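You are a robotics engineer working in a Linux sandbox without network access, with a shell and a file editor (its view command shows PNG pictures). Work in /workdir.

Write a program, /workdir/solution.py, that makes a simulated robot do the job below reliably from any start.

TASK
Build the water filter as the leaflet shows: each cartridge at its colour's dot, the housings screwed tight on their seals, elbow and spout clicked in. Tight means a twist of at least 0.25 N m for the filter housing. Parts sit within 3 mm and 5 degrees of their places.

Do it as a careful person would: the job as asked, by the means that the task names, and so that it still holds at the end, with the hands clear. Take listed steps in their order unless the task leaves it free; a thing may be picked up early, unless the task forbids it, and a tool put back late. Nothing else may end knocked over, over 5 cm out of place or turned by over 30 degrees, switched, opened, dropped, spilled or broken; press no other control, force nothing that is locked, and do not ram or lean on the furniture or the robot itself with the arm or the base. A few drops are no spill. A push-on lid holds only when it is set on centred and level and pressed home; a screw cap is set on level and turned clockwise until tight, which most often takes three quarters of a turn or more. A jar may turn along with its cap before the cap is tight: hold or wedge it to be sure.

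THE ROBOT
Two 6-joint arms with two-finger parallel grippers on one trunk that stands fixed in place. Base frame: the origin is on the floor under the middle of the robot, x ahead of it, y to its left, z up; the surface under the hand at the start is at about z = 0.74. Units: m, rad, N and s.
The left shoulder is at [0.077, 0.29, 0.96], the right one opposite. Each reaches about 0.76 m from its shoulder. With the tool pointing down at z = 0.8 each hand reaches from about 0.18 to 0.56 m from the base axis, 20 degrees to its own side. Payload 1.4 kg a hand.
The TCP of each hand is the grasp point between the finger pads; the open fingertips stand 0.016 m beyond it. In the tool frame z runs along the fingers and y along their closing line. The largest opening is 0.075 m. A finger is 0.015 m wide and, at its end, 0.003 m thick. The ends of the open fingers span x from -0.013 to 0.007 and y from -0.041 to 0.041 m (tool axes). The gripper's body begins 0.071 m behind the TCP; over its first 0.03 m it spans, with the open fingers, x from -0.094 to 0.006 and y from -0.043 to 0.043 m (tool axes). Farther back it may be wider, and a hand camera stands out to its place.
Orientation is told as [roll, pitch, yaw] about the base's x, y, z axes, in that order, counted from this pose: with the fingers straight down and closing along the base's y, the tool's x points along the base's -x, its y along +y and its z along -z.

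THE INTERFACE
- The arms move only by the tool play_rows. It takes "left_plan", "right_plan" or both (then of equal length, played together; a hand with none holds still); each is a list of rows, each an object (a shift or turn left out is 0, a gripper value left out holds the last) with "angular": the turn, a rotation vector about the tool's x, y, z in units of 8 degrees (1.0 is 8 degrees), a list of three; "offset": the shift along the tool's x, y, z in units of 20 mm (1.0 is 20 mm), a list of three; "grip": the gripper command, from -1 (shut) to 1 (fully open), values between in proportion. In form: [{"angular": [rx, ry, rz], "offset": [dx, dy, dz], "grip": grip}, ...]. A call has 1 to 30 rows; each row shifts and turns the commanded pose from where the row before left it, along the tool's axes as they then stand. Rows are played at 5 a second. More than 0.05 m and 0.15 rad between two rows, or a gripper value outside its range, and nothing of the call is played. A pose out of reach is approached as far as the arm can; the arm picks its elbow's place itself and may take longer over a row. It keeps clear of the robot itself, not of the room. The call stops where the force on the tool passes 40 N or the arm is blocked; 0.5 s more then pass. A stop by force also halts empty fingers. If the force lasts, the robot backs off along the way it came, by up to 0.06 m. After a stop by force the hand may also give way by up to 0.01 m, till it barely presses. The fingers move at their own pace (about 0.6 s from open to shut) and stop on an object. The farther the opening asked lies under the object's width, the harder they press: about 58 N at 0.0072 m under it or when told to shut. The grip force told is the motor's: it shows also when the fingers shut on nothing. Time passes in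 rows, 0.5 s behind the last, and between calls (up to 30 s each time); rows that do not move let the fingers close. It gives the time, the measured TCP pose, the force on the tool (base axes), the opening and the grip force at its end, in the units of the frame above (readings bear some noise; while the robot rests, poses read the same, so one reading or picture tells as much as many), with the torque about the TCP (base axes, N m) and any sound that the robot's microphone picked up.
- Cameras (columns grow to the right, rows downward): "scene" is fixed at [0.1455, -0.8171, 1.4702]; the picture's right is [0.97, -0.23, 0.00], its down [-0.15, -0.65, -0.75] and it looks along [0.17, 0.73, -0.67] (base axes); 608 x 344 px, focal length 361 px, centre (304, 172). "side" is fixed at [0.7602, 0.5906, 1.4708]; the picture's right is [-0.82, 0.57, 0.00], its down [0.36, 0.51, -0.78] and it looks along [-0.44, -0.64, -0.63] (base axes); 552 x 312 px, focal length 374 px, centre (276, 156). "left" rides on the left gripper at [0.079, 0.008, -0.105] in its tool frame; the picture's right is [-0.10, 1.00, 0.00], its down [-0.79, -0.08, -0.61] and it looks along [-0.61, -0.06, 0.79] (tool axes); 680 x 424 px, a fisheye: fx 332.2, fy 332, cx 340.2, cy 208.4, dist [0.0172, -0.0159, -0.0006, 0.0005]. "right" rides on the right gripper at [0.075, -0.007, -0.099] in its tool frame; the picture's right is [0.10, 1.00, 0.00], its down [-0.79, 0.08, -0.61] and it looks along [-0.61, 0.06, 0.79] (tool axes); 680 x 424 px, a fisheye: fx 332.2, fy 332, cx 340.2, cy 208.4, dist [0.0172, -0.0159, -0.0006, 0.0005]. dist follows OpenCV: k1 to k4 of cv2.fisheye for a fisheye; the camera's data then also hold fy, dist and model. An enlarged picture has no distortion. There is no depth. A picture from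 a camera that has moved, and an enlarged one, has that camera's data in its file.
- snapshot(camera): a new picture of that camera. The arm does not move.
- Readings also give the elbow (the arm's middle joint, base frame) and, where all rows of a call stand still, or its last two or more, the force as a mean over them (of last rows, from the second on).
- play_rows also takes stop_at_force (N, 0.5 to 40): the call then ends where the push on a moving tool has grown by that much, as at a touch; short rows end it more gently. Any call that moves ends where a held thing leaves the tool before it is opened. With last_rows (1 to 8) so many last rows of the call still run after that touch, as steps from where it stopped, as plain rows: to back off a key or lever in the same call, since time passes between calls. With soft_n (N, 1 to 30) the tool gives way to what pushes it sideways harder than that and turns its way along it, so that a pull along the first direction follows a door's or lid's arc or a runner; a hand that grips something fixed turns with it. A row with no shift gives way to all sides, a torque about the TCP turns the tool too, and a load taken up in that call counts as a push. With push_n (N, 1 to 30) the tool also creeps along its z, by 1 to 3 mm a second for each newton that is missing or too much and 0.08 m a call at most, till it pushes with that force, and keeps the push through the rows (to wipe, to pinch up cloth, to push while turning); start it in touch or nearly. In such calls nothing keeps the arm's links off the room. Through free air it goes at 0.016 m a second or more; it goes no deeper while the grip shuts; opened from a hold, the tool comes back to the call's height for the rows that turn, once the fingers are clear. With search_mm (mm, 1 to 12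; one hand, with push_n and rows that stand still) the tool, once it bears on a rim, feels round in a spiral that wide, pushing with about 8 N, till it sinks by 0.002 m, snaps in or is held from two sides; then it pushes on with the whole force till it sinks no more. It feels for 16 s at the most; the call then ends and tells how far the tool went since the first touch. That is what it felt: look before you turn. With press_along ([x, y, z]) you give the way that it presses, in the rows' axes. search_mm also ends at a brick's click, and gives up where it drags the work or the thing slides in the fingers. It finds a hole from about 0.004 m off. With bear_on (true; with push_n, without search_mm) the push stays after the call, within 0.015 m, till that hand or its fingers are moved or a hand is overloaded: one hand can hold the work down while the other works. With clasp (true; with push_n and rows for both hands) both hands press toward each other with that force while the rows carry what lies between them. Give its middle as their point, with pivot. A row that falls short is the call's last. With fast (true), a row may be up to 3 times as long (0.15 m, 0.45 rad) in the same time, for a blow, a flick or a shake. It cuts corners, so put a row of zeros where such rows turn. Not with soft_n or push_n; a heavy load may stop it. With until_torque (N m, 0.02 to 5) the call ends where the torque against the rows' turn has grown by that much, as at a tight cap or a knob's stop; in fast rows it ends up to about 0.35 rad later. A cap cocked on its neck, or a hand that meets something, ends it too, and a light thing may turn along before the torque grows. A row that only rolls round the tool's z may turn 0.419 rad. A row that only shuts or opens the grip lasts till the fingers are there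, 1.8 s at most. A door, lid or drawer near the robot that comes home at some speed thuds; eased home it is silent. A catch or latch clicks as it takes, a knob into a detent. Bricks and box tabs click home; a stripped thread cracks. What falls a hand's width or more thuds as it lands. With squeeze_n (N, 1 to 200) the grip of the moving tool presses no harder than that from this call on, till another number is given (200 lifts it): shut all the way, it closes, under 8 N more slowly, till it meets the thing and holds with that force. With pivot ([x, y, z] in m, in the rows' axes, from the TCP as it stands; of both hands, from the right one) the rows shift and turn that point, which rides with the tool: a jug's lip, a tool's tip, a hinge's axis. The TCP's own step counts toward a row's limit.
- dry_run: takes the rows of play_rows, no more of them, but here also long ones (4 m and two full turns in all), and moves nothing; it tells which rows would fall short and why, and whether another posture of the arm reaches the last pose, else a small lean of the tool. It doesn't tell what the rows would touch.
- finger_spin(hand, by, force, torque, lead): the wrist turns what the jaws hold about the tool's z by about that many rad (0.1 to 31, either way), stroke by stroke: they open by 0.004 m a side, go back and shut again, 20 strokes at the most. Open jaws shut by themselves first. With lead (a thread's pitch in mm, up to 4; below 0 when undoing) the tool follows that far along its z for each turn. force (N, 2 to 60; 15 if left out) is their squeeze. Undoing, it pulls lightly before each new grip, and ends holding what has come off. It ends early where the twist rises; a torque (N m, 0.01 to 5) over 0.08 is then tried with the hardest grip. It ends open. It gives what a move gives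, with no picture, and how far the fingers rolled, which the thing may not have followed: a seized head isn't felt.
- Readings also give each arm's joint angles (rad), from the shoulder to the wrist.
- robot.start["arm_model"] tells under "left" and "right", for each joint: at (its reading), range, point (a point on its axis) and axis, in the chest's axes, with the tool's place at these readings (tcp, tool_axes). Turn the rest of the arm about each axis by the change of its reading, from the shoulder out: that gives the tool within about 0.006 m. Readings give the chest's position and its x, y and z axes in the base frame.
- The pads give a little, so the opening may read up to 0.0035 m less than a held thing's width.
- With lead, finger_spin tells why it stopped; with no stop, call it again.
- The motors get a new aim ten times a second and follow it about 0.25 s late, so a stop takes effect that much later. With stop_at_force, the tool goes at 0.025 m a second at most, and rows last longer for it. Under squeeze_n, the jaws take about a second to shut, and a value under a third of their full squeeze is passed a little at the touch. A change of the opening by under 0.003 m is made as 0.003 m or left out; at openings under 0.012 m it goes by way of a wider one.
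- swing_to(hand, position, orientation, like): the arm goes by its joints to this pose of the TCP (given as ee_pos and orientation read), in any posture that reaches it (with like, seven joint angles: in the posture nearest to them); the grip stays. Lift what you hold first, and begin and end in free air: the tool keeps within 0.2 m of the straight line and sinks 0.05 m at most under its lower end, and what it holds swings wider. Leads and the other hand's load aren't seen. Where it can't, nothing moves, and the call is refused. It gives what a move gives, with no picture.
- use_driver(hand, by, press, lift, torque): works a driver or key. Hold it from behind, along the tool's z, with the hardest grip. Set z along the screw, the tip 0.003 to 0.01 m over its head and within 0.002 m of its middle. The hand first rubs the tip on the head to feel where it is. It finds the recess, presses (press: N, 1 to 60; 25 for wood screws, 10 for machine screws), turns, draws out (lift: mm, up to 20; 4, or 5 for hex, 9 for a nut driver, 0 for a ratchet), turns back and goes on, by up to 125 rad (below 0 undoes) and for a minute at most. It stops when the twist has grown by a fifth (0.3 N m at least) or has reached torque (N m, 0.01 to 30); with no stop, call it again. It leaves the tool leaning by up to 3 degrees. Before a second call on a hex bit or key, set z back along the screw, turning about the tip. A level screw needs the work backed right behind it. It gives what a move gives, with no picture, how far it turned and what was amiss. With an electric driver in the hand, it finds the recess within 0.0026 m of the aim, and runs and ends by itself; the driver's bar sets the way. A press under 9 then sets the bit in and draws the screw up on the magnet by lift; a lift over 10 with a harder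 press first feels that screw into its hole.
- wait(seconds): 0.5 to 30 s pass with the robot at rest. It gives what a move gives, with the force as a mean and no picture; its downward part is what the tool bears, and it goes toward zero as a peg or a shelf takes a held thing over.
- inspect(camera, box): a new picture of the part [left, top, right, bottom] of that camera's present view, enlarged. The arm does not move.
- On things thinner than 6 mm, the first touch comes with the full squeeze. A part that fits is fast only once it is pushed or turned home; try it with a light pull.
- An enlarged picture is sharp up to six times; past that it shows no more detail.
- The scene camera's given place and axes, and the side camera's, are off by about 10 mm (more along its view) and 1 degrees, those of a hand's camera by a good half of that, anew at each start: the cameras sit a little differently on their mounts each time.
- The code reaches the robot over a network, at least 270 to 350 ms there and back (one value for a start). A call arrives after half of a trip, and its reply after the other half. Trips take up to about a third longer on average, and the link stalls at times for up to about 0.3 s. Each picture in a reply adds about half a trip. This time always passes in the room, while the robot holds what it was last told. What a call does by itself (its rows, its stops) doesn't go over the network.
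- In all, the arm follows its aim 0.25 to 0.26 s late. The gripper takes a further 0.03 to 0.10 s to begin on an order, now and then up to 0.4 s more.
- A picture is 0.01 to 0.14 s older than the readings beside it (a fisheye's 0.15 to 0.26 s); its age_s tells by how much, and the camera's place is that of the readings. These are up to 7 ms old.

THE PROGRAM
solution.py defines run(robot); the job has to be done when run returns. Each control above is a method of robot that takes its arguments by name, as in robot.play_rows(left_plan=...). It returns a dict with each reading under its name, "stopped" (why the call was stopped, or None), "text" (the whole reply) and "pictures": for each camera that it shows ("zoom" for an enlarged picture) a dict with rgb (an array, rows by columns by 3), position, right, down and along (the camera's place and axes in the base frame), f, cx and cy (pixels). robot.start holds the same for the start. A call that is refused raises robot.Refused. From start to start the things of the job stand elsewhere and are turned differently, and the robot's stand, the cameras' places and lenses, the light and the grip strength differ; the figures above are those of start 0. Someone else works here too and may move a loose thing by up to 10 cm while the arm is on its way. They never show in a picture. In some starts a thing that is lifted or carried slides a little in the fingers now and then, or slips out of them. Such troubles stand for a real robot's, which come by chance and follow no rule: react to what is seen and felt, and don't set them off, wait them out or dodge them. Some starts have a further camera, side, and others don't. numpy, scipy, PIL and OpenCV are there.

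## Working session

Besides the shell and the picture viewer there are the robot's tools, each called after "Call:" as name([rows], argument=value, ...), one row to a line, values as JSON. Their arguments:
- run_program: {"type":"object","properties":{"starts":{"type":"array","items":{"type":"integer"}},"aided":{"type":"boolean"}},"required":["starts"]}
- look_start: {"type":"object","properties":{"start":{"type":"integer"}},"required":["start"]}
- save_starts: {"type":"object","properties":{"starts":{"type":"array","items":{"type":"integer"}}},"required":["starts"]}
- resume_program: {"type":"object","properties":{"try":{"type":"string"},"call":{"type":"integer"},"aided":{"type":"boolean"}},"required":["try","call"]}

Start 0 reads:
time_s: 0.0
left_ee_pos: [0.3115, 0.1191, 0.9954]
left_orientation: [-0.016, -0.007, -0.003]
left_force: [0.2, -0.4, 0.5]
left_moment: [0.04, -0.01, -0.02]
left_gripper_width: 0.0749
left_grasp_force: 0.1
left_joint angles: [0.545, 0.276, 0.0, 1.449, 1.405, 1.562, 0.541]
left_elbow: [0.1381, 0.2521, 1.2141]
right_ee_pos: [0.2871, -0.1714, 0.9942]
right_orientation: [0.016, -0.009, 0.0]
right_force: [-1.2, 0.1, -0.3]
right_moment: [0.03, -0.01, 0.01]
right_gripper_width: 0.0749
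right_grasp_force: 0.1
right_joint angles: [0.436, 0.094, 0.0, 1.669, 1.365, 1.56, 0.438]
right_elbow: [0.101, -0.2811, 1.2231]
chest position: [-0.0001, -0.0, 0.96]
chest axes: [[1.0, -0.0002, 0.0], [0.0002, 1.0, 0.0], [0.0, 0.0, 1.0]]
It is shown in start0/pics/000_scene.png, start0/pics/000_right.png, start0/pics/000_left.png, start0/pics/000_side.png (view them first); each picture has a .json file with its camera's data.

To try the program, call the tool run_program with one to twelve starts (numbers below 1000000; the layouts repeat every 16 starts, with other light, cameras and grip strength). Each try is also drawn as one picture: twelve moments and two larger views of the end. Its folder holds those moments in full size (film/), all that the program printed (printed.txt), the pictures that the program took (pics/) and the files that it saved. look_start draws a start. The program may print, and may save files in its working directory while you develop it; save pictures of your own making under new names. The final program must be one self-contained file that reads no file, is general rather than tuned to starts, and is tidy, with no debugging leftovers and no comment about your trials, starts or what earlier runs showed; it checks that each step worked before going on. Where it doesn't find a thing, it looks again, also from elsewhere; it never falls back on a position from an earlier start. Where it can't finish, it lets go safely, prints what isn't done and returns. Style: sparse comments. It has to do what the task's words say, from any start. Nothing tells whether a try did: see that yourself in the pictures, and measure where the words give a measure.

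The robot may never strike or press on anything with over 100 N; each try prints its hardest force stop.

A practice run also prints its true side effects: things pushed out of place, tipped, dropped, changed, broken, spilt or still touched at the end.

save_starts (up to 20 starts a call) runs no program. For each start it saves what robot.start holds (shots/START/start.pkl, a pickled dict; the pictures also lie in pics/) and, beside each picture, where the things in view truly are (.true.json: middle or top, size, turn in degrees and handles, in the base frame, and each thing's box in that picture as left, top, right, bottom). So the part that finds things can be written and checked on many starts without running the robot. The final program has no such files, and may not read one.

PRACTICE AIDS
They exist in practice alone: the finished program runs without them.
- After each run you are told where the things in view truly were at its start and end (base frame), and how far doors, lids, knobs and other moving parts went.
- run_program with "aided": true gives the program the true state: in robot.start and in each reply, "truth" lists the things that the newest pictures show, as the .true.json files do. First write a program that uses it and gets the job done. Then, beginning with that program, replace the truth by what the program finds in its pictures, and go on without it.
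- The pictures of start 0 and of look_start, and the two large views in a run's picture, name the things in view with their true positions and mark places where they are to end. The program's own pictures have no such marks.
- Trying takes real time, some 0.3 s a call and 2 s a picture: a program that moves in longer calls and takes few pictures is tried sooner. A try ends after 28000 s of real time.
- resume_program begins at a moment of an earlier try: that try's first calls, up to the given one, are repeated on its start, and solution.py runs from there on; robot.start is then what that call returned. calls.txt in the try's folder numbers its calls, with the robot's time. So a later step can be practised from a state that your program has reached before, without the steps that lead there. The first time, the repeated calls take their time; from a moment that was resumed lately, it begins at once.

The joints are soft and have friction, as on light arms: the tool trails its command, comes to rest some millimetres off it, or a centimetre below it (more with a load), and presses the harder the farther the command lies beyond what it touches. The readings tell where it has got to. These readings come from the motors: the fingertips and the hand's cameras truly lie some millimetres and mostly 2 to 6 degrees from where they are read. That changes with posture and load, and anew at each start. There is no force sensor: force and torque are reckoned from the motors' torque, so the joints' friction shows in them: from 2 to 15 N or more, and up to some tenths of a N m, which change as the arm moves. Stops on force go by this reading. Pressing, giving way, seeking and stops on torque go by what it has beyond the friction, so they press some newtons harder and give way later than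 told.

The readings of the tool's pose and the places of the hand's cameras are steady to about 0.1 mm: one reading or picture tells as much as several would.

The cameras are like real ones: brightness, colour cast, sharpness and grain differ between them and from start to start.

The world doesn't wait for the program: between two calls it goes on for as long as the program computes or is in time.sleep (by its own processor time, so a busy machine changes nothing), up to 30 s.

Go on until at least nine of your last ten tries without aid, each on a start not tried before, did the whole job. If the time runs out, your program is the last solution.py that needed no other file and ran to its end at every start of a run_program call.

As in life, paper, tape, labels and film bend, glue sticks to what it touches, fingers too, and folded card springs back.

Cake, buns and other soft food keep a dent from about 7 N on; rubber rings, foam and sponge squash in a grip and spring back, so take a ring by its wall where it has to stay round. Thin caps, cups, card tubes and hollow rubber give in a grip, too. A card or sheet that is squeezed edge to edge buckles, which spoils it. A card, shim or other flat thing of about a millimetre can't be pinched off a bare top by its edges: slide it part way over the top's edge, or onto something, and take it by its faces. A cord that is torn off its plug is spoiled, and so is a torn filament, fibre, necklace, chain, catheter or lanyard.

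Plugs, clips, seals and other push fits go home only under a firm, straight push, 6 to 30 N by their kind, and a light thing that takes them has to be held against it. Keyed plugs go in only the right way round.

```bash
cd /workdir; ls -laR . | head -60; for f in start0/pics/*.json; do echo $f; cat $f; echo; done; nproc; free -g; python3 -V; pip list 2>/dev/null
```

```text
.:
total 16
drwxr-xr-x  4 agent agent 4096 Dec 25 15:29 .
drwxr-xr-x 22 root  root  4096 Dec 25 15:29 ..
drwxr-xr-x  2 agent agent 4096 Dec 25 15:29 pics
drwxr-xr-x  3 agent agent 4096 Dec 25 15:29 start0

./pics:
total 8
drwxr-xr-x 2 agent agent 4096 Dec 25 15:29 .
drwxr-xr-x 4 agent agent 4096 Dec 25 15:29 ..

./start0:
total 12
drwxr-xr-x 3 agent agent 4096 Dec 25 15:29 .
drwxr-xr-x 4 agent agent 4096 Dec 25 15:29 ..
drwxr-xr-x 2 agent agent 4096 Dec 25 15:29 pics

./start0/pics:
total 1420
drwxr-xr-x 2 agent agent   4096 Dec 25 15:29 .
drwxr-xr-x 3 agent agent   4096 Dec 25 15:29 ..
-rw-r--r-- 1 agent agent    275 Jan  1  1970 000_left.json
-rw-r--r-- 1 agent agent 427799 Jan  1  1970 000_left.png
-rw-r--r-- 1 agent agent    275 Jan  1  1970 000_right.json
-rw-r--r-- 1 agent agent 342369 Jan  1  1970 000_right.png
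-rw-r--r-- 1 agent agent    195 Jan  1  1970 000_scene.json
-rw-r--r-- 1 agent agent 346126 Jan  1  1970 000_scene.png
-rw-r--r-- 1 agent agent    198 Jan  1  1970 000_side.json
-rw-r--r-- 1 agent agent 304187 Jan  1  1970 000_side.png
start0/pics/000_left.json
{"position": [0.2318, 0.1283, 1.0999], "right": [0.1019, 0.9946, -0.0163], "down": [0.7816, -0.07, 0.6198], "along": [0.6154, -0.0759, -0.7846], "f": 332.2, "cx": 340.2, "cy": 208.4, "fy": 332.0, "dist": [0.0172, -0.0159, -0.0006, 0.0005], "model": "fisheye", "age_s": 0.178}
start0/pics/000_right.json
{"position": [0.2106, -0.1804, 1.0926], "right": [-0.0966, 0.9953, 0.0126], "down": [0.7814, 0.068, 0.6204], "along": [0.6165, 0.0698, -0.7843], "f": 332.2, "cx": 340.2, "cy": 208.4, "fy": 332.0, "dist": [0.0172, -0.0159, -0.0006, 0.0005], "model": "fisheye", "age_s": 0.206}
start0/pics/000_scene.json
{"position": [0.1455, -0.8171, 1.4702], "right": [0.973, -0.2306, 0.0], "down": [-0.1536, -0.648, -0.746], "along": [0.172, 0.7259, -0.6659], "f": 360.8, "cx": 304.0, "cy": 172.0, "age_s": 0.021}
start0/pics/000_side.json
{"position": [0.7602, 0.5906, 1.4708], "right": [-0.8231, 0.5679, 0.0], "down": [0.3552, 0.5149, -0.7802], "along": [-0.4431, -0.6422, -0.6255], "f": 374.4, "cx": 276.0, "cy": 156.0, "age_s": 0.031}
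2
               total        used        free      shared  buff/cache   available
Mem:               3           0           3           0           0           3
Swap:              0           0           0
Python 3.13.15
```

View /workdir/start0/pics/000_scene.png

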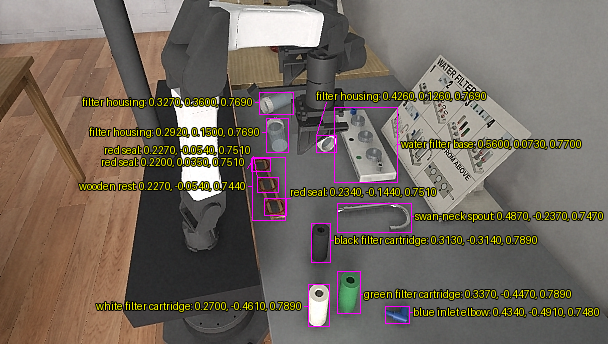

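View /workdir/start0/pics/000_right.png

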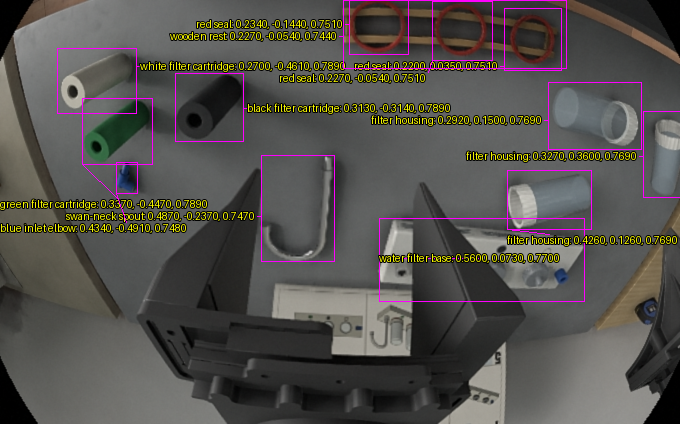

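View /workdir/start0/pics/000_left.png

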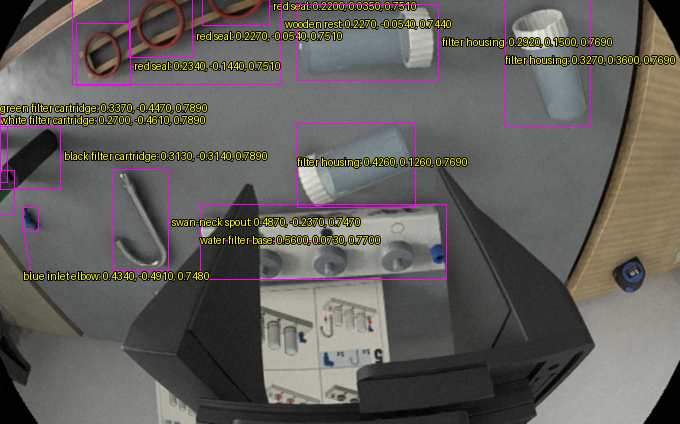

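View /workdir/start0/pics/000_side.png

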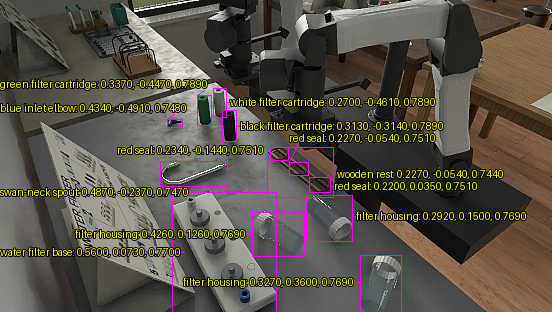

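Call:
save_starts(starts=[0,1,2,3,4,5,6,7,8,9,10,11,12,13,14,15])

```text
shots/0: start.pkl, pics/000_scene.true.json, pics/000_right.true.json, pics/000_left.true.json, pics/000_side.true.json
shots/1: start.pkl, pics/000_scene.true.json, pics/000_right.true.json, pics/000_left.true.json, pics/000_side.true.json
shots/2: start.pkl, pics/000_scene.true.json, pics/000_right.true.json, pics/000_left.true.json, pics/000_side.true.json
shots/3: start.pkl, pics/000_scene.true.json, pics/000_right.true.json, pics/000_left.true.json, pics/000_side.true.json
shots/4: start.pkl, pics/000_scene.true.json, pics/000_right.true.json, pics/000_left.true.json, pics/000_side.true.json
shots/5: start.pkl, pics/000_scene.true.json, pics/000_right.true.json, pics/000_left.true.json, pics/000_side.true.json
shots/6: start.pkl, pics/000_scene.true.json, pics/000_right.true.json, pics/000_left.true.json, pics/000_side.true.json
shots/7: start.pkl, pics/000_scene.true.json, pics/000_right.true.json, pics/000_left.true.json, pics/000_side.true.json
shots/8: start.pkl, pics/000_scene.true.json, pics/000_right.true.json, pics/000_left.true.json, pics/000_side.true.json
shots/9: start.pkl, pics/000_scene.true.json, pics/000_right.true.json, pics/000_left.true.json, pics/000_side.true.json
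shots/10: start.pkl, pics/000_scene.true.json, pics/000_right.true.json, pics/000_left.true.json, pics/000_side.true.json
shots/11: start.pkl, pics/000_scene.true.json, pics/000_right.true.json, pics/000_left.true.json, pics/000_side.true.json
shots/12: start.pkl, pics/000_scene.true.json, pics/000_right.true.json, pics/000_left.true.json, pics/000_side.true.json
shots/13: start.pkl, pics/000_scene.true.json, pics/000_right.true.json, pics/000_left.true.json, pics/000_side.true.json
shots/14: start.pkl, pics/000_scene.true.json, pics/000_right.true.json, pics/000_left.true.json, pics/000_side.true.json
shots/15: start.pkl, pics/000_scene.true.json, pics/000_right.true.json, pics/000_left.true.json, pics/000_side.true.json
```

```bash
cd /workdir; python3 -c "
import numpy, scipy, cv2, PIL
print(numpy.__version__, scipy.__version__, cv2.__version__, PIL.__version__)
import importlib
for m in ['matplotlib','torch','sklearn','skimage','mujoco','numba']:
    try: importlib.import_module(m); print(m,'ok')
    except Exception as e: print(m,'no')
"; which gcc g++ cc; ls -R shots | head -40
```

```text
2.3.5 1.16.1 4.12.0 12.3.0
matplotlib no
torch no
sklearn no
skimage no
mujoco ok
numba no
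shots:
0
1
10
11
12
13
14
15
2
3
4
5
6
7
8
9

shots/0:
pics
start.pkl

shots/0/pics:
000_left.json
000_left.png
000_left.true.json
000_right.json
000_right.png
000_right.true.json
000_scene.json
000_scene.png
000_scene.true.json
000_side.json
000_side.png
000_side.true.json

shots/1:
pics
start.pkl
which: no gcc in (/usr/local/sbin:/usr/local/bin:/usr/sbin:/usr/bin:/sbin:/bin)
which: no g++ in (/usr/local/sbin:/usr/local/bin:/usr/sbin:/usr/bin:/sbin:/bin)
which: no cc in (/usr/local/sbin:/usr/local/bin:/usr/sbin:/usr/bin:/sbin:/bin)
```

```bash
cd /workdir; cat shots/0/pics/000_scene.true.json; echo; python3 -c "
import pickle
d=pickle.load(open('shots/0/start.pkl','rb'))
for k,v in d.items():
    if k=='pictures':
        for c,p in v.items(): print(c,{a:(b if a!='rgb' else b.shape) for a,b in p.items()})
    else: print(k,v)
"; ls shots/*/pics | grep -c side.png
```

```text
{"time_s": 0.0, "things": [{"name": "water filter base", "centre": [0.56, 0.073, 0.77], "size": [0.35, 0.11, 0.06], "yaw": -94.0, "tilt": 0, "foot_top_z": [0.74, 0.8], "box": [334, 107, 397, 182]}, {"name": "red seal", "centre": [0.22, 0.035, 0.751], "size": [0.057, 0.057, 0.004], "yaw": -86.0, "tilt": 0, "foot_top_z": [0.749, 0.753], "box": [251, 158, 270, 171]}, {"name": "white filter cartridge", "centre": [0.27, -0.461, 0.789], "size": [0.037, 0.037, 0.098], "yaw": 1.0, "tilt": 0, "foot_top_z": [0.74, 0.838], "box": [308, 284, 329, 326]}, {"name": "red seal", "centre": [0.227, -0.054, 0.751], "size": [0.057, 0.057, 0.004], "yaw": -86.0, "tilt": 0, "foot_top_z": [0.749, 0.753], "box": [257, 177, 278, 192]}, {"name": "black filter cartridge", "centre": [0.313, -0.314, 0.789], "size": [0.037, 0.037, 0.098], "yaw": 12.0, "tilt": 0, "foot_top_z": [0.74, 0.838], "box": [311, 223, 330, 262]}, {"name":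 "red seal", "centre": [0.234, -0.144, 0.751], "size": [0.057, 0.057, 0.004], "yaw": -86.0, "tilt": 0, "foot_top_z": [0.749, 0.753], "box": [264, 198, 286, 215]}, {"name": "green filter cartridge", "centre": [0.337, -0.447, 0.789], "size": [0.037, 0.037, 0.098], "yaw": 48.0, "tilt": 0, "foot_top_z": [0.74, 0.838], "box": [337, 271, 360, 313]}, {"name": "filter housing", "centre": [0.292, 0.15, 0.769], "size": [0.058, 0.058, 0.117], "yaw": -91.0, "tilt": 91, "foot_top_z": [0.739, 0.798], "box": [266, 118, 288, 152]}, {"name": "filter housing", "centre": [0.327, 0.36, 0.769], "size": [0.058, 0.058, 0.117], "yaw": 28.0, "tilt": 91, "foot_top_z": [0.739, 0.798], "box": [259, 92, 293, 114]}, {"name": "filter housing", "centre": [0.426, 0.126, 0.769], "size": [0.058, 0.058, 0.117], "yaw": 106.0, "tilt": 91, "foot_top_z": [0.739, 0.798], "box": [316, 135, 336, 152]}, {"name": "swan-neck spout", "centre": [0.487, -0.237, 0.747], "size": [0.099, 0.015, 0.189], "yaw": -93.0, "tilt": 91, "foot_top_z": [0.738, 0.757], "box": [337, 203, 411, 232]}, {"name": "blue inlet elbow", "centre": [0.434, -0.491, 0.748], "size": [0.032, 0.016, 0.046], "yaw": -124.0, "tilt": 90, "foot_top_z": [0.74, 0.756], "box": [385, 306, 409, 323]}, {"name": "wooden rest", "centre": [0.227, -0.054, 0.744], "size": [0.25, 0.038, 0.009], "yaw": -86.0, "tilt": 0, "foot_top_z": [0.74, 0.749], "box": [252, 157, 285, 220]}]}
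stopped None
text time_s: 0.0
left_ee_pos: [0.3115, 0.1191, 0.9954]
left_orientation: [-0.016, -0.007, -0.003]
left_force: [0.2, -0.4, 0.5]
left_moment: [0.04, -0.01, -0.02]
left_gripper_width: 0.0749
left_grasp_force: 0.1
left_joint angles: [0.545, 0.276, 0.0, 1.449, 1.405, 1.562, 0.541]
left_elbow: [0.1381, 0.2521, 1.2141]
right_ee_pos: [0.2871, -0.1714, 0.9942]
right_orientation: [0.016, -0.009, 0.0]
right_force: [-1.2, 0.1, -0.3]
right_moment: [0.03, -0.01, 0.01]
right_gripper_width: 0.0749
right_grasp_force: 0.1
right_joint angles: [0.436, 0.094, 0.0, 1.669, 1.365, 1.56, 0.438]
right_elbow: [0.101, -0.2811, 1.2231]
chest position: [-0.0001, -0.0, 0.96]
chest axes: [[1.0, -0.0002, 0.0], [0.0002, 1.0, 0.0], [0.0, 0.0, 1.0]]
time_s 0.0
left_ee_pos [0.3115, 0.1191, 0.9954]
left_orientation [-0.016, -0.007, -0.003]
left_force [0.2, -0.4, 0.5]
left_moment [0.04, -0.01, -0.02]
left_gripper_width 0.0749
left_grasp_force 0.1
left_joint angles [0.545, 0.276, 0.0, 1.449, 1.405, 1.562, 0.541]
left_elbow [0.1381, 0.2521, 1.2141]
right_ee_pos [0.2871, -0.1714, 0.9942]
right_orientation [0.016, -0.009, 0.0]
right_force [-1.2, 0.1, -0.3]
right_moment [0.03, -0.01, 0.01]
right_gripper_width 0.0749
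right_grasp_force 0.1
right_joint angles [0.436, 0.094, 0.0, 1.669, 1.365, 1.56, 0.438]
right_elbow [0.101, -0.2811, 1.2231]
chest position [-0.0001, -0.0, 0.96]
chest axes [[1.0, -0.0002, 0.0], [0.0002, 1.0, 0.0], [0.0, 0.0, 1.0]]
scene {'position': array([ 0.1455, -0.8171,  1.4702]), 'right': array([ 0.973 , -0.2306,  0.    ]), 'down': array([-0.1536, -0.648 , -0.746 ]), 'along': array([ 0.172 ,  0.7259, -0.6659]), 'f': 360.8, 'cx': 304.0, 'cy': 172.0, 'age_s': 0.021, 'rgb': (344, 608, 3)}
right {'position': array([ 0.2106, -0.1804,  1.0926]), 'right': array([-0.0966,  0.9953,  0.0126]), 'down': array([0.7814, 0.068 , 0.6204]), 'along': array([ 0.6165,  0.0698, -0.7843]), 'f': 332.2, 'cx': 340.2, 'cy': 208.4, 'fy': 332.0, 'dist': array([ 0.0172, -0.0159, -0.0006,  0.0005]), 'model': 'fisheye', 'age_s': 0.206, 'rgb': (424, 680, 3)}
left {'position': array([0.2318, 0.1283, 1.0999]), 'right': array([ 0.1019,  0.9946, -0.0163]), 'down': array([ 0.7816, -0.07  ,  0.6198]), 'along': array([ 0.6154, -0.0759, -0.7846]), 'f': 332.2, 'cx': 340.2, 'cy': 208.4, 'fy': 332.0, 'dist': array([ 0.0172, -0.0159, -0.0006,  0.0005]), 'model': 'fisheye', 'age_s': 0.178, 'rgb': (424, 680, 3)}
side {'position': array([0.7602, 0.5906, 1.4708]), 'right': array([-0.8231,  0.5679,  0.    ]), 'down': array([ 0.3552,  0.5149, -0.7802]), 'along': array([-0.4431, -0.6422, -0.6255]), 'f': 374.4, 'cx': 276.0, 'cy': 156.0, 'age_s': 0.031, 'rgb': (312, 552, 3)}
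arm_model {'left': {'at': [0.54472, 0.27506, 0.0, 1.44793, 1.40412, 1.56137, 0.54088], 'range': [[-2.58309, 3.01942], [-1.53589, 2.05949], [0.0, 0.0], [0.03491, 3.05433], [-1.53589, 1.53589], [0.03491, 3.10669], [-2.05949, 2.05949]], 'point': [[0.06, 0.3, -0.0409], [0.0771, 0.2896, 0.0], [0.0771, 0.2896, 0.0], [0.1384, 0.2525, 0.2541], [0.3533, 0.1223, 0.2762], [0.388, 0.1013, 0.2028], [0.3545, 0.1212, 0.167]], 'axis': [[0.0, 0.0, -1.0], [0.5182, 0.8553, 0.0], [0.0, 0.0, 0.0], [0.5182, 0.8553, 0.0], [0.5182, 0.8553, 0.0], [0.8552, -0.5181, 0.0144], [-0.0074, 0.0155, 0.9999]], 'slides': [False, False, False, False, False, False, False], 'tcp': [0.3115, 0.1193, 0.0356], 'tool_axes': [[-1.0, 0.0038, -0.0075], [0.0039, 0.9999, -0.0155], [0.0074, -0.0155, -0.9999]]}, 'right': {'at': [0.43703, 0.09425, 0.0, 1.66906, 1.36415, 1.56032, 0.4372], 'range': [[-2.58309, 3.01942], [-1.53589, 2.05949], [0.0, 0.0], [0.03491, 3.05433], [-1.53589, 1.53589], [0.03491, 3.10669], [-2.05949, 2.05949]], 'point': [[0.06, -0.3, -0.0409], [0.0781, -0.2915, 0.0], [0.0781, -0.2915, 0.0], [0.1006, -0.281, 0.2628], [0.3289, -0.1744, 0.2749], [0.3656, -0.1572, 0.2014], [0.3302, -0.1734, 0.1656]], 'axis': [[0.0, 0.0, 1.0], [-0.4232, 0.906, 0.0], [0.0, 0.0, 0.0], [-0.4232, 0.906, 0.0], [-0.4232, 0.906, 0.0], [-0.9059, -0.4232, -0.0142], [0.0085, 0.0154, -0.9998]], 'slides': [False, False, False, False, False, False, False], 'tcp': [0.2873, -0.1714, 0.0342], 'tool_axes': [[-1.0, 0.0002, -0.0085], [0.0001, 0.9999, 0.0154], [0.0085, 0.0154, -0.9998]]}}
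16
```

```bash
cd /workdir; python3 -c "
import json,glob
for s in range(16):
    seen={}
    for f in glob.glob(f'shots/{s}/pics/*.true.json'):
        for t in json.load(open(f))['things']:
            seen[(t['name'],tuple(t['centre']))]=t
    print('---',s)
    for k in sorted(seen):
        t=seen[k]; print('  ',t['name'],t['centre'],t['size'],t['yaw'],t['tilt'],t['foot_top_z'], {a:b for a,b in t.items() if a not in ('name','centre','size','yaw','tilt','foot_top_z','box')} or '')
"
```

```text
--- 0
   black filter cartridge [0.313, -0.314, 0.789] [0.037, 0.037, 0.098] 12.0 0 [0.74, 0.838] 
   blue inlet elbow [0.434, -0.491, 0.748] [0.032, 0.016, 0.046] -124.0 90 [0.74, 0.756] 
   filter housing [0.292, 0.15, 0.769] [0.058, 0.058, 0.117] -91.0 91 [0.739, 0.798] 
   filter housing [0.327, 0.36, 0.769] [0.058, 0.058, 0.117] 28.0 91 [0.739, 0.798] 
   filter housing [0.426, 0.126, 0.769] [0.058, 0.058, 0.117] 106.0 91 [0.739, 0.798] 
   green filter cartridge [0.337, -0.447, 0.789] [0.037, 0.037, 0.098] 48.0 0 [0.74, 0.838] 
   red seal [0.22, 0.035, 0.751] [0.057, 0.057, 0.004] -86.0 0 [0.749, 0.753] 
   red seal [0.227, -0.054, 0.751] [0.057, 0.057, 0.004] -86.0 0 [0.749, 0.753] 
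   red seal [0.234, -0.144, 0.751] [0.057, 0.057, 0.004] -86.0 0 [0.749, 0.753] 
   swan-neck spout [0.487, -0.237, 0.747] [0.099, 0.015, 0.189] -93.0 91 [0.738, 0.757] 
   water filter base [0.56, 0.073, 0.77] [0.35, 0.11, 0.06] -94.0 0 [0.74, 0.8] 
   white filter cartridge [0.27, -0.461, 0.789] [0.037, 0.037, 0.098] 1.0 0 [0.74, 0.838] 
   wooden rest [0.227, -0.054, 0.744] [0.25, 0.038, 0.009] -86.0 0 [0.74, 0.749] 
--- 1
   black filter cartridge [0.316, -0.201, 0.789] [0.037, 0.037, 0.098] 120.0 0 [0.74, 0.838] 
   blue inlet elbow [0.407, -0.403, 0.748] [0.032, 0.016, 0.046] -104.0 90 [0.74, 0.756] 
   filter housing [0.241, 0.23, 0.769] [0.058, 0.058, 0.117] -35.0 91 [0.739, 0.798] 
   filter housing [0.273, 0.408, 0.769] [0.058, 0.058, 0.117] 39.0 91 [0.739, 0.798] 
   filter housing [0.485, 0.29, 0.769] [0.058, 0.058, 0.117] 146.0 91 [0.739, 0.798] 
   green filter cartridge [0.31, -0.397, 0.789] [0.037, 0.037, 0.098] -3.0 0 [0.74, 0.838] 
   red seal [0.255, -0.082, 0.751] [0.057, 0.057, 0.004] -91.0 0 [0.749, 0.753] 
   red seal [0.256, 0.008, 0.751] [0.057, 0.057, 0.004] -91.0 0 [0.749, 0.753] 
   red seal [0.258, 0.098, 0.751] [0.057, 0.057, 0.004] -91.0 0 [0.749, 0.753] 
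   swan-neck spout [0.493, -0.259, 0.747] [0.099, 0.015, 0.189] -86.0 91 [0.738, 0.757] 
   water filter base [0.469, 0.025, 0.77] [0.35, 0.11, 0.06] 131.0 0 [0.74, 0.8] 
   white filter cartridge [0.223, -0.382, 0.789] [0.037, 0.037, 0.098] 133.0 0 [0.74, 0.838] 
   wooden rest [0.256, 0.008, 0.744] [0.25, 0.038, 0.009] -91.0 0 [0.74, 0.749] 
--- 2
   black filter cartridge [0.237, -0.276, 0.789] [0.037, 0.037, 0.098] 157.0 0 [0.74, 0.838] 
   blue inlet elbow [0.444, -0.38, 0.748] [0.032, 0.016, 0.046] -62.0 90 [0.74, 0.756] 
   filter housing [0.199, 0.168, 0.769] [0.058, 0.058, 0.117] 90.0 91 [0.739, 0.798] 
   filter housing [0.233, 0.314, 0.798] [0.058, 0.058, 0.117] -79.0 0 [0.74, 0.857] 
   filter housing [0.343, 0.156, 0.769] [0.058, 0.058, 0.117] -180.0 91 [0.739, 0.798] 
   green filter cartridge [0.391, -0.497, 0.789] [0.037, 0.037, 0.098] -150.0 0 [0.74, 0.838] 
   red seal [0.245, -0.183, 0.751] [0.057, 0.057, 0.004] -95.0 0 [0.749, 0.753] 
   red seal [0.252, -0.094, 0.751] [0.057, 0.057, 0.004] -95.0 0 [0.749, 0.753] 
   red seal [0.259, -0.004, 0.751] [0.057, 0.057, 0.004] -95.0 0 [0.749, 0.753] 
   swan-neck spout [0.477, -0.286, 0.747] [0.099, 0.015, 0.189] -89.0 91 [0.738, 0.757] 
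   water filter base [0.49, -0.016, 0.77] [0.35, 0.11, 0.06] -90.0 0 [0.74, 0.8] 
   white filter cartridge [0.249, -0.478, 0.789] [0.037, 0.037, 0.098] 151.0 0 [0.74, 0.838] 
   wooden rest [0.252, -0.094, 0.744] [0.25, 0.038, 0.009] -95.0 0 [0.74, 0.749] 
--- 3
   black filter cartridge [0.252, -0.196, 0.789] [0.037, 0.037, 0.098] 57.0 0 [0.74, 0.838] 
   blue inlet elbow [0.56, -0.38, 0.748] [0.032, 0.016, 0.046] -123.0 90 [0.74, 0.756] 
   filter housing [0.251, 0.244, 0.769] [0.058, 0.058, 0.117] -170.0 91 [0.739, 0.798] 
   filter housing [0.314, 0.374, 0.769] [0.058, 0.058, 0.117] -14.0 91 [0.739, 0.798] 
   filter housing [0.471, 0.263, 0.769] [0.058, 0.058, 0.117] -92.0 91 [0.739, 0.798] 
   green filter cartridge [0.366, -0.345, 0.789] [0.037, 0.037, 0.098] -101.0 0 [0.74, 0.838] 
   leaflet [0.721, -0.002, 0.873] [0.42, 0.193, 0.265] -91.0 0 [0.74, 1.005] 
   red seal [0.234, 0.078, 0.751] [0.057, 0.057, 0.004] -84.0 0 [0.749, 0.753] 
   red seal [0.244, -0.012, 0.751] [0.057, 0.057, 0.004] -84.0 0 [0.749, 0.753] 
   red seal [0.254, -0.101, 0.751] [0.057, 0.057, 0.004] -84.0 0 [0.749, 0.753] 
   swan-neck spout [0.455, -0.247, 0.747] [0.099, 0.015, 0.189] -90.0 91 [0.738, 0.757] 
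   water filter base [0.467, 0.0, 0.77] [0.35, 0.11, 0.06] 59.0 0 [0.74, 0.8] 
   white filter cartridge [0.291, -0.294, 0.789] [0.037, 0.037, 0.098] -8.0 0 [0.74, 0.838] 
   wooden rest [0.244, -0.012, 0.744] [0.25, 0.038, 0.009] -84.0 0 [0.74, 0.749] 
--- 4
   black filter cartridge [0.372, -0.185, 0.789] [0.037, 0.037, 0.098] -150.0 0 [0.74, 0.838] 
   blue inlet elbow [0.569, -0.308, 0.748] [0.032, 0.016, 0.046] -119.0 90 [0.74, 0.756] 
   filter housing [0.356, 0.335, 0.769] [0.058, 0.058, 0.117] 27.0 91 [0.739, 0.798] 
   filter housing [0.505, 0.492, 0.769] [0.058, 0.058, 0.117] 94.0 91 [0.739, 0.798] 
   filter housing [0.508, 0.314, 0.769] [0.058, 0.058, 0.117] 20.0 91 [0.739, 0.798] 
   green filter cartridge [0.357, -0.326, 0.789] [0.037, 0.037, 0.098] 12.0 0 [0.74, 0.838] 
   red seal [0.36, -0.106, 0.751] [0.057, 0.057, 0.004] -90.0 0 [0.749, 0.753] 
   red seal [0.36, -0.016, 0.751] [0.057, 0.057, 0.004] -90.0 0 [0.749, 0.753] 
   red seal [0.36, 0.074, 0.751] [0.057, 0.057, 0.004] -90.0 0 [0.749, 0.753] 
   swan-neck spout [0.558, -0.195, 0.747] [0.099, 0.015, 0.189] -94.0 91 [0.738, 0.757] 
   water filter base [0.491, 0.054, 0.77] [0.35, 0.11, 0.06] -89.0 0 [0.74, 0.8] 
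   white filter cartridge [0.456, -0.34, 0.789] [0.037, 0.037, 0.098] 118.0 0 [0.74, 0.838] 
   wooden rest [0.36, -0.016, 0.744] [0.25, 0.038, 0.009] -90.0 0 [0.74, 0.749] 
--- 5
   black filter cartridge [0.347, -0.262, 0.789] [0.037, 0.037, 0.098] 109.0 0 [0.74, 0.838] 
   blue inlet elbow [0.506, -0.441, 0.748] [0.032, 0.016, 0.046] -59.0 90 [0.74, 0.756] 
   filter housing [0.298, 0.197, 0.769] [0.058, 0.058, 0.117] -3.0 91 [0.739, 0.798] 
   filter housing [0.444, 0.188, 0.769] [0.058, 0.058, 0.117] -140.0 91 [0.739, 0.798] 
   filter housing [0.515, 0.329, 0.769] [0.058, 0.058, 0.117] -39.0 91 [0.739, 0.798] 
   green filter cartridge [0.424, -0.388, 0.789] [0.037, 0.037, 0.098] 95.0 0 [0.74, 0.838] 
   red seal [0.312, -0.165, 0.751] [0.057, 0.057, 0.004] -94.0 0 [0.749, 0.753] 
   red seal [0.319, -0.075, 0.751] [0.057, 0.057, 0.004] -94.0 0 [0.749, 0.753] 
   red seal [0.326, 0.014, 0.751] [0.057, 0.057, 0.004] -94.0 0 [0.749, 0.753] 
   swan-neck spout [0.505, -0.299, 0.747] [0.099, 0.015, 0.189] -91.0 91 [0.738, 0.757] 
   water filter base [0.578, -0.045, 0.77] [0.35, 0.11, 0.06] -105.0 0 [0.74, 0.8] 
   white filter cartridge [0.344, -0.442, 0.789] [0.037, 0.037, 0.098] 53.0 0 [0.74, 0.838] 
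   wooden rest [0.319, -0.075, 0.744] [0.25, 0.038, 0.009] -94.0 0 [0.74, 0.749] 
--- 6
   black filter cartridge [0.328, -0.134, 0.789] [0.037, 0.037, 0.098] -133.0 0 [0.74, 0.838] 
   blue inlet elbow [0.589, -0.302, 0.748] [0.032, 0.016, 0.046] -116.0 90 [0.74, 0.756] 
   filter housing [0.33, 0.276, 0.769] [0.058, 0.058, 0.117] -31.0 91 [0.739, 0.798] 
   filter housing [0.528, 0.512, 0.769] [0.058, 0.058, 0.117] -101.0 91 [0.739, 0.798] 
   filter housing [0.58, 0.372, 0.769] [0.058, 0.058, 0.117] -162.0 91 [0.739, 0.798] 
   green filter cartridge [0.396, -0.277, 0.789] [0.037, 0.037, 0.098] 11.0 0 [0.74, 0.838] 
   red seal [0.353, -0.033, 0.751] [0.057, 0.057, 0.004] -100.0 0 [0.749, 0.753] 
   red seal [0.368, 0.056, 0.751] [0.057, 0.057, 0.004] -100.0 0 [0.749, 0.753] 
   red seal [0.383, 0.145, 0.751] [0.057, 0.057, 0.004] -100.0 0 [0.749, 0.753] 
   swan-neck spout [0.583, -0.199, 0.747] [0.099, 0.015, 0.189] -97.0 91 [0.738, 0.757] 
   water filter base [0.511, 0.074, 0.77] [0.35, 0.11, 0.06] -82.0 0 [0.74, 0.8] 
   white filter cartridge [0.418, -0.188, 0.789] [0.037, 0.037, 0.098] -137.0 0 [0.74, 0.838] 
   wooden rest [0.368, 0.056, 0.744] [0.25, 0.038, 0.009] -100.0 0 [0.74, 0.749] 
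--- 7
   black filter cartridge [0.278, -0.258, 0.789] [0.037, 0.037, 0.098] -157.0 0 [0.74, 0.838] 
   blue inlet elbow [0.555, -0.424, 0.748] [0.032, 0.016, 0.046] -56.0 90 [0.74, 0.756] 
   filter housing [0.285, 0.245, 0.769] [0.058, 0.058, 0.117] 138.0 91 [0.739, 0.798] 
   filter housing [0.345, 0.356, 0.769] [0.058, 0.058, 0.117] 2.0 91 [0.739, 0.798] 
   filter housing [0.48, 0.213, 0.769] [0.058, 0.058, 0.117] -139.0 91 [0.739, 0.798] 
   green filter cartridge [0.289, -0.489, 0.789] [0.037, 0.037, 0.098] 156.0 0 [0.74, 0.838] 
   red seal [0.316, 0.05, 0.751] [0.057, 0.057, 0.004] -90.0 0 [0.749, 0.753] 
   red seal [0.317, -0.04, 0.751] [0.057, 0.057, 0.004] -90.0 0 [0.749, 0.753] 
   red seal [0.318, -0.13, 0.751] [0.057, 0.057, 0.004] -90.0 0 [0.749, 0.753] 
   swan-neck spout [0.468, -0.314, 0.747] [0.099, 0.015, 0.189] -84.0 91 [0.738, 0.757] 
   water filter base [0.427, -0.038, 0.77] [0.35, 0.11, 0.06] -88.0 0 [0.74, 0.8] 
   white filter cartridge [0.295, -0.341, 0.789] [0.037, 0.037, 0.098] -26.0 0 [0.74, 0.838] 
   wooden rest [0.317, -0.04, 0.744] [0.25, 0.038, 0.009] -90.0 0 [0.74, 0.749] 
--- 8
   black filter cartridge [0.353, -0.226, 0.789] [0.037, 0.037, 0.098] 46.0 0 [0.74, 0.838] 
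   blue inlet elbow [0.518, -0.31, 0.748] [0.032, 0.016, 0.046] -101.0 90 [0.74, 0.756] 
   filter housing [0.321, 0.224, 0.769] [0.058, 0.058, 0.117] -16.0 91 [0.739, 0.798] 
   filter housing [0.425, 0.418, 0.769] [0.058, 0.058, 0.117] 4.0 91 [0.739, 0.798] 
   filter housing [0.592, 0.315, 0.769] [0.058, 0.058, 0.117] 166.0 91 [0.739, 0.798] 
   green filter cartridge [0.444, -0.514, 0.789] [0.037, 0.037, 0.098] -36.0 0 [0.74, 0.838] 
   red seal [0.333, 0.038, 0.751] [0.057, 0.057, 0.004] -74.0 0 [0.749, 0.753] 
   red seal [0.358, -0.048, 0.751] [0.057, 0.057, 0.004] -74.0 0 [0.749, 0.753] 
   red seal [0.383, -0.135, 0.751] [0.057, 0.057, 0.004] -74.0 0 [0.749, 0.753] 
   swan-neck spout [0.67, -0.296, 0.747] [0.099, 0.015, 0.189] -75.0 91 [0.738, 0.757] 
   water filter base [0.538, 0.059, 0.77] [0.35, 0.11, 0.06] -73.0 0 [0.74, 0.8] 
   white filter cartridge [0.456, -0.365, 0.789] [0.037, 0.037, 0.098] -100.0 0 [0.74, 0.838] 
   wooden rest [0.358, -0.048, 0.744] [0.25, 0.038, 0.009] -74.0 0 [0.74, 0.749] 
--- 9
   black filter cartridge [0.322, -0.158, 0.789] [0.037, 0.037, 0.098] -53.0 0 [0.74, 0.838] 
   blue inlet elbow [0.58, -0.255, 0.748] [0.032, 0.016, 0.046] -102.0 90 [0.74, 0.756] 
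   filter housing [0.295, 0.347, 0.769] [0.058, 0.058, 0.117] 104.0 91 [0.739, 0.798] 
   filter housing [0.297, 0.518, 0.769] [0.058, 0.058, 0.117] -83.0 91 [0.739, 0.798] 
   filter housing [0.483, 0.506, 0.769] [0.058, 0.058, 0.117] 47.0 91 [0.739, 0.798] 
   green filter cartridge [0.421, -0.283, 0.789] [0.037, 0.037, 0.098] -155.0 0 [0.74, 0.838] 
   leaflet [0.736, 0.18, 0.873] [0.42, 0.193, 0.265] -100.0 0 [0.74, 1.005] 
   low plate hoop [0.44, -0.747, 0.782] [0.006, 0.118, 0.076] -90.0 0 [0.744, 0.82] 
   red seal [0.284, -0.018, 0.751] [0.057, 0.057, 0.004] -95.0 0 [0.749, 0.753] 
   red seal [0.291, 0.071, 0.751] [0.057, 0.057, 0.004] -95.0 0 [0.749, 0.753] 
   red seal [0.298, 0.161, 0.751] [0.057, 0.057, 0.004] -95.0 0 [0.749, 0.753] 
   swan-neck spout [0.528, -0.142, 0.747] [0.099, 0.015, 0.189] -75.0 91 [0.738, 0.757] 
   tall plate hoop [0.44, -0.712, 0.798] [0.006, 0.118, 0.109] -90.0 2 [0.744, 0.853] 
   water filter base [0.459, 0.173, 0.77] [0.35, 0.11, 0.06] 76.0 0 [0.74, 0.8] 
   white filter cartridge [0.339, -0.282, 0.789] [0.037, 0.037, 0.098] -66.0 0 [0.74, 0.838] 
   wooden rest [0.291, 0.071, 0.744] [0.25, 0.038, 0.009] -95.0 0 [0.74, 0.749] 
--- 10
   black filter cartridge [0.434, -0.124, 0.789] [0.037, 0.037, 0.098] -94.0 0 [0.74, 0.838] 
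   blue inlet elbow [0.457, -0.315, 0.748] [0.032, 0.016, 0.046] -74.0 90 [0.74, 0.756] 
   filter housing [0.356, 0.268, 0.769] [0.058, 0.058, 0.117] 50.0 91 [0.739, 0.798] 
   filter housing [0.405, 0.452, 0.769] [0.058, 0.058, 0.117] -85.0 91 [0.739, 0.798] 
   filter housing [0.535, 0.345, 0.769] [0.058, 0.058, 0.117] 101.0 91 [0.739, 0.798] 
   green filter cartridge [0.375, -0.255, 0.789] [0.037, 0.037, 0.098] -136.0 0 [0.74, 0.838] 
   red seal [0.4, -0.045, 0.751] [0.057, 0.057, 0.004] -98.0 0 [0.749, 0.753] 
   red seal [0.413, 0.044, 0.751] [0.057, 0.057, 0.004] -98.0 0 [0.749, 0.753] 
   red seal [0.425, 0.133, 0.751] [0.057, 0.057, 0.004] -98.0 0 [0.749, 0.753] 
   swan-neck spout [0.594, -0.247, 0.747] [0.099, 0.015, 0.189] -89.0 91 [0.738, 0.757] 
   water filter base [0.6, 0.033, 0.77] [0.35, 0.11, 0.06] 104.0 0 [0.74, 0.8] 
   white filter cartridge [0.36, -0.175, 0.789] [0.037, 0.037, 0.098] -40.0 0 [0.74, 0.838] 
   wooden rest [0.413, 0.044, 0.744] [0.25, 0.038, 0.009] -98.0 0 [0.74, 0.749] 
--- 11
   black filter cartridge [0.32, -0.138, 0.789] [0.037, 0.037, 0.098] -153.0 0 [0.74, 0.838] 
   blue inlet elbow [0.392, -0.291, 0.748] [0.032, 0.016, 0.046] -68.0 90 [0.74, 0.756] 
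   filter housing [0.258, 0.289, 0.769] [0.058, 0.058, 0.117] -139.0 91 [0.739, 0.798] 
   filter housing [0.437, 0.306, 0.769] [0.058, 0.058, 0.117] -93.0 91 [0.739, 0.798] 
   filter housing [0.44, 0.453, 0.769] [0.058, 0.058, 0.117] -37.0 91 [0.739, 0.798] 
   green filter cartridge [0.416, -0.382, 0.789] [0.037, 0.037, 0.098] 91.0 0 [0.74, 0.838] 
   red seal [0.265, 0.168, 0.751] [0.057, 0.057, 0.004] -63.0 0 [0.749, 0.753] 
   red seal [0.306, 0.088, 0.751] [0.057, 0.057, 0.004] -63.0 0 [0.749, 0.753] 
   red seal [0.347, 0.008, 0.751] [0.057, 0.057, 0.004] -63.0 0 [0.749, 0.753] 
   swan-neck spout [0.504, -0.178, 0.747] [0.099, 0.015, 0.189] -96.0 91 [0.738, 0.757] 
   water filter base [0.557, 0.096, 0.77] [0.35, 0.11, 0.06] 91.0 0 [0.74, 0.8] 
   white filter cartridge [0.322, -0.278, 0.789] [0.037, 0.037, 0.098] -138.0 0 [0.74, 0.838] 
   wooden rest [0.306, 0.088, 0.744] [0.25, 0.038, 0.009] -63.0 0 [0.74, 0.749] 
--- 12
   black filter cartridge [0.407, -0.348, 0.789] [0.037, 0.037, 0.098] -158.0 0 [0.74, 0.838] 
   blue inlet elbow [0.667, -0.424, 0.748] [0.032, 0.016, 0.046] -78.0 90 [0.74, 0.756] 
   filter housing [0.328, 0.12, 0.769] [0.058, 0.058, 0.117] -38.0 91 [0.739, 0.798] 
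   filter housing [0.483, 0.152, 0.769] [0.058, 0.058, 0.117] 8.0 91 [0.739, 0.798] 
   filter housing [0.553, 0.259, 0.769] [0.058, 0.058, 0.117] -19.0 91 [0.739, 0.798] 
   green filter cartridge [0.442, -0.523, 0.789] [0.037, 0.037, 0.098] 98.0 0 [0.74, 0.838] 
   red seal [0.317, -0.174, 0.751] [0.057, 0.057, 0.004] -92.0 0 [0.749, 0.753] 
   red seal [0.32, -0.084, 0.751] [0.057, 0.057, 0.004] -92.0 0 [0.749, 0.753] 
   red seal [0.323, 0.006, 0.751] [0.057, 0.057, 0.004] -92.0 0 [0.749, 0.753] 
   swan-neck spout [0.593, -0.335, 0.747] [0.099, 0.015, 0.189] -91.0 91 [0.738, 0.757] 
   water filter base [0.557, -0.085, 0.77] [0.35, 0.11, 0.06] 122.0 0 [0.74, 0.8] 
   white filter cartridge [0.362, -0.434, 0.789] [0.037, 0.037, 0.098] 83.0 0 [0.74, 0.838] 
   wooden rest [0.32, -0.084, 0.744] [0.25, 0.038, 0.009] -92.0 0 [0.74, 0.749] 
--- 13
   black filter cartridge [0.263, -0.275, 0.789] [0.037, 0.037, 0.098] -1.0 0 [0.74, 0.838] 
   blue inlet elbow [0.522, -0.425, 0.748] [0.032, 0.016, 0.046] -89.0 90 [0.74, 0.756] 
   filter housing [0.289, 0.207, 0.769] [0.058, 0.058, 0.117] -152.0 91 [0.739, 0.798] 
   filter housing [0.38, 0.387, 0.769] [0.058, 0.058, 0.117] 148.0 91 [0.739, 0.798] 
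   filter housing [0.583, 0.237, 0.769] [0.058, 0.058, 0.117] 169.0 91 [0.739, 0.798] 
   green filter cartridge [0.435, -0.508, 0.789] [0.037, 0.037, 0.098] 172.0 0 [0.74, 0.838] 
   red seal [0.288, 0.068, 0.751] [0.057, 0.057, 0.004] -86.0 0 [0.749, 0.753] 
   red seal [0.295, -0.022, 0.751] [0.057, 0.057, 0.004] -86.0 0 [0.749, 0.753] 
   red seal [0.302, -0.112, 0.751] [0.057, 0.057, 0.004] -86.0 0 [0.749, 0.753] 
   swan-neck spout [0.506, -0.289, 0.747] [0.099, 0.015, 0.189] -89.0 91 [0.738, 0.757] 
   water filter base [0.478, -0.017, 0.77] [0.35, 0.11, 0.06] -108.0 0 [0.74, 0.8] 
   white filter cartridge [0.313, -0.195, 0.789] [0.037, 0.037, 0.098] 117.0 0 [0.74, 0.838] 
   wooden rest [0.295, -0.022, 0.744] [0.25, 0.038, 0.009] -86.0 0 [0.74, 0.749] 
--- 14
   black filter cartridge [0.245, -0.259, 0.789] [0.037, 0.037, 0.098] 75.0 0 [0.74, 0.838] 
   blue inlet elbow [0.312, -0.363, 0.748] [0.032, 0.016, 0.046] -83.0 90 [0.74, 0.756] 
   filter housing [0.276, 0.254, 0.769] [0.058, 0.058, 0.117] 163.0 91 [0.739, 0.798] 
   filter housing [0.411, 0.375, 0.769] [0.058, 0.058, 0.117] -164.0 91 [0.739, 0.798] 
   filter housing [0.506, 0.237, 0.769] [0.058, 0.058, 0.117] -35.0 91 [0.739, 0.798] 
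   green filter cartridge [0.486, -0.511, 0.789] [0.037, 0.037, 0.098] -166.0 0 [0.74, 0.838] 
   red seal [0.243, -0.17, 0.751] [0.057, 0.057, 0.004] -92.0 0 [0.749, 0.753] 
   red seal [0.246, -0.08, 0.751] [0.057, 0.057, 0.004] -92.0 0 [0.749, 0.753] 
   red seal [0.25, 0.01, 0.751] [0.057, 0.057, 0.004] -92.0 0 [0.749, 0.753] 
   swan-neck spout [0.506, -0.319, 0.747] [0.099, 0.015, 0.189] -88.0 91 [0.738, 0.757] 
   water filter base [0.469, -0.017, 0.77] [0.35, 0.11, 0.06] 119.0 0 [0.74, 0.8] 
   white filter cartridge [0.318, -0.269, 0.789] [0.037, 0.037, 0.098] -72.0 0 [0.74, 0.838] 
   wooden rest [0.246, -0.08, 0.744] [0.25, 0.038, 0.009] -92.0 0 [0.74, 0.749] 
--- 15
   black filter cartridge [0.233, -0.334, 0.789] [0.037, 0.037, 0.098] -83.0 0 [0.74, 0.838] 
   blue inlet elbow [0.487, -0.46, 0.748] [0.032, 0.016, 0.046] -86.0 90 [0.74, 0.756] 
   filter housing [0.265, 0.242, 0.769] [0.058, 0.058, 0.117] 25.0 91 [0.739, 0.798] 
   filter housing [0.424, 0.341, 0.769] [0.058, 0.058, 0.117] -106.0 91 [0.739, 0.798] 
   filter housing [0.45, 0.195, 0.769] [0.058, 0.058, 0.117] 16.0 91 [0.739, 0.798] 
   green filter cartridge [0.373, -0.548, 0.789] [0.037, 0.037, 0.098] 16.0 0 [0.74, 0.838] 
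   red seal [0.259, -0.009, 0.751] [0.057, 0.057, 0.004] -84.0 0 [0.749, 0.753] 
   red seal [0.269, -0.098, 0.751] [0.057, 0.057, 0.004] -84.0 0 [0.749, 0.753] 
   red seal [0.278, -0.188, 0.751] [0.057, 0.057, 0.004] -84.0 0 [0.749, 0.753] 
   swan-neck spout [0.561, -0.361, 0.747] [0.099, 0.015, 0.189] -93.0 91 [0.738, 0.757] 
   water filter base [0.4, -0.083, 0.77] [0.35, 0.11, 0.06] -84.0 0 [0.74, 0.8] 
   white filter cartridge [0.287, -0.365, 0.789] [0.037, 0.037, 0.098] 178.0 0 [0.74, 0.838] 
   wooden rest [0.269, -0.098, 0.744] [0.25, 0.038, 0.009] -84.0 0 [0.74, 0.749] 
```

```bash
cd /workdir; mkdir -p tmp; python3 -c "
import cv2,numpy as np
for k in range(2):
    ims=[cv2.resize(cv2.imread(f'shots/{s}/pics/000_scene.png'),(608,344)) for s in range(8*k,8*k+8)]
    print([cv2.imread(f'shots/{s}/pics/000_scene.png').shape for s in range(8*k,8*k+8)])
    cv2.imwrite(f'tmp/m{k}.png',np.vstack([np.hstack(ims[i:i+2]) for i in range(0,8,2)]))
"
```

```text
[(344, 608, 3), (344, 608, 3), (344, 608, 3), (344, 608, 3), (344, 608, 3), (344, 608, 3), (344, 608, 3), (344, 608, 3)]
[(344, 608, 3), (344, 608, 3), (344, 608, 3), (344, 608, 3), (344, 608, 3), (344, 608, 3), (344, 608, 3), (344, 608, 3)]
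```

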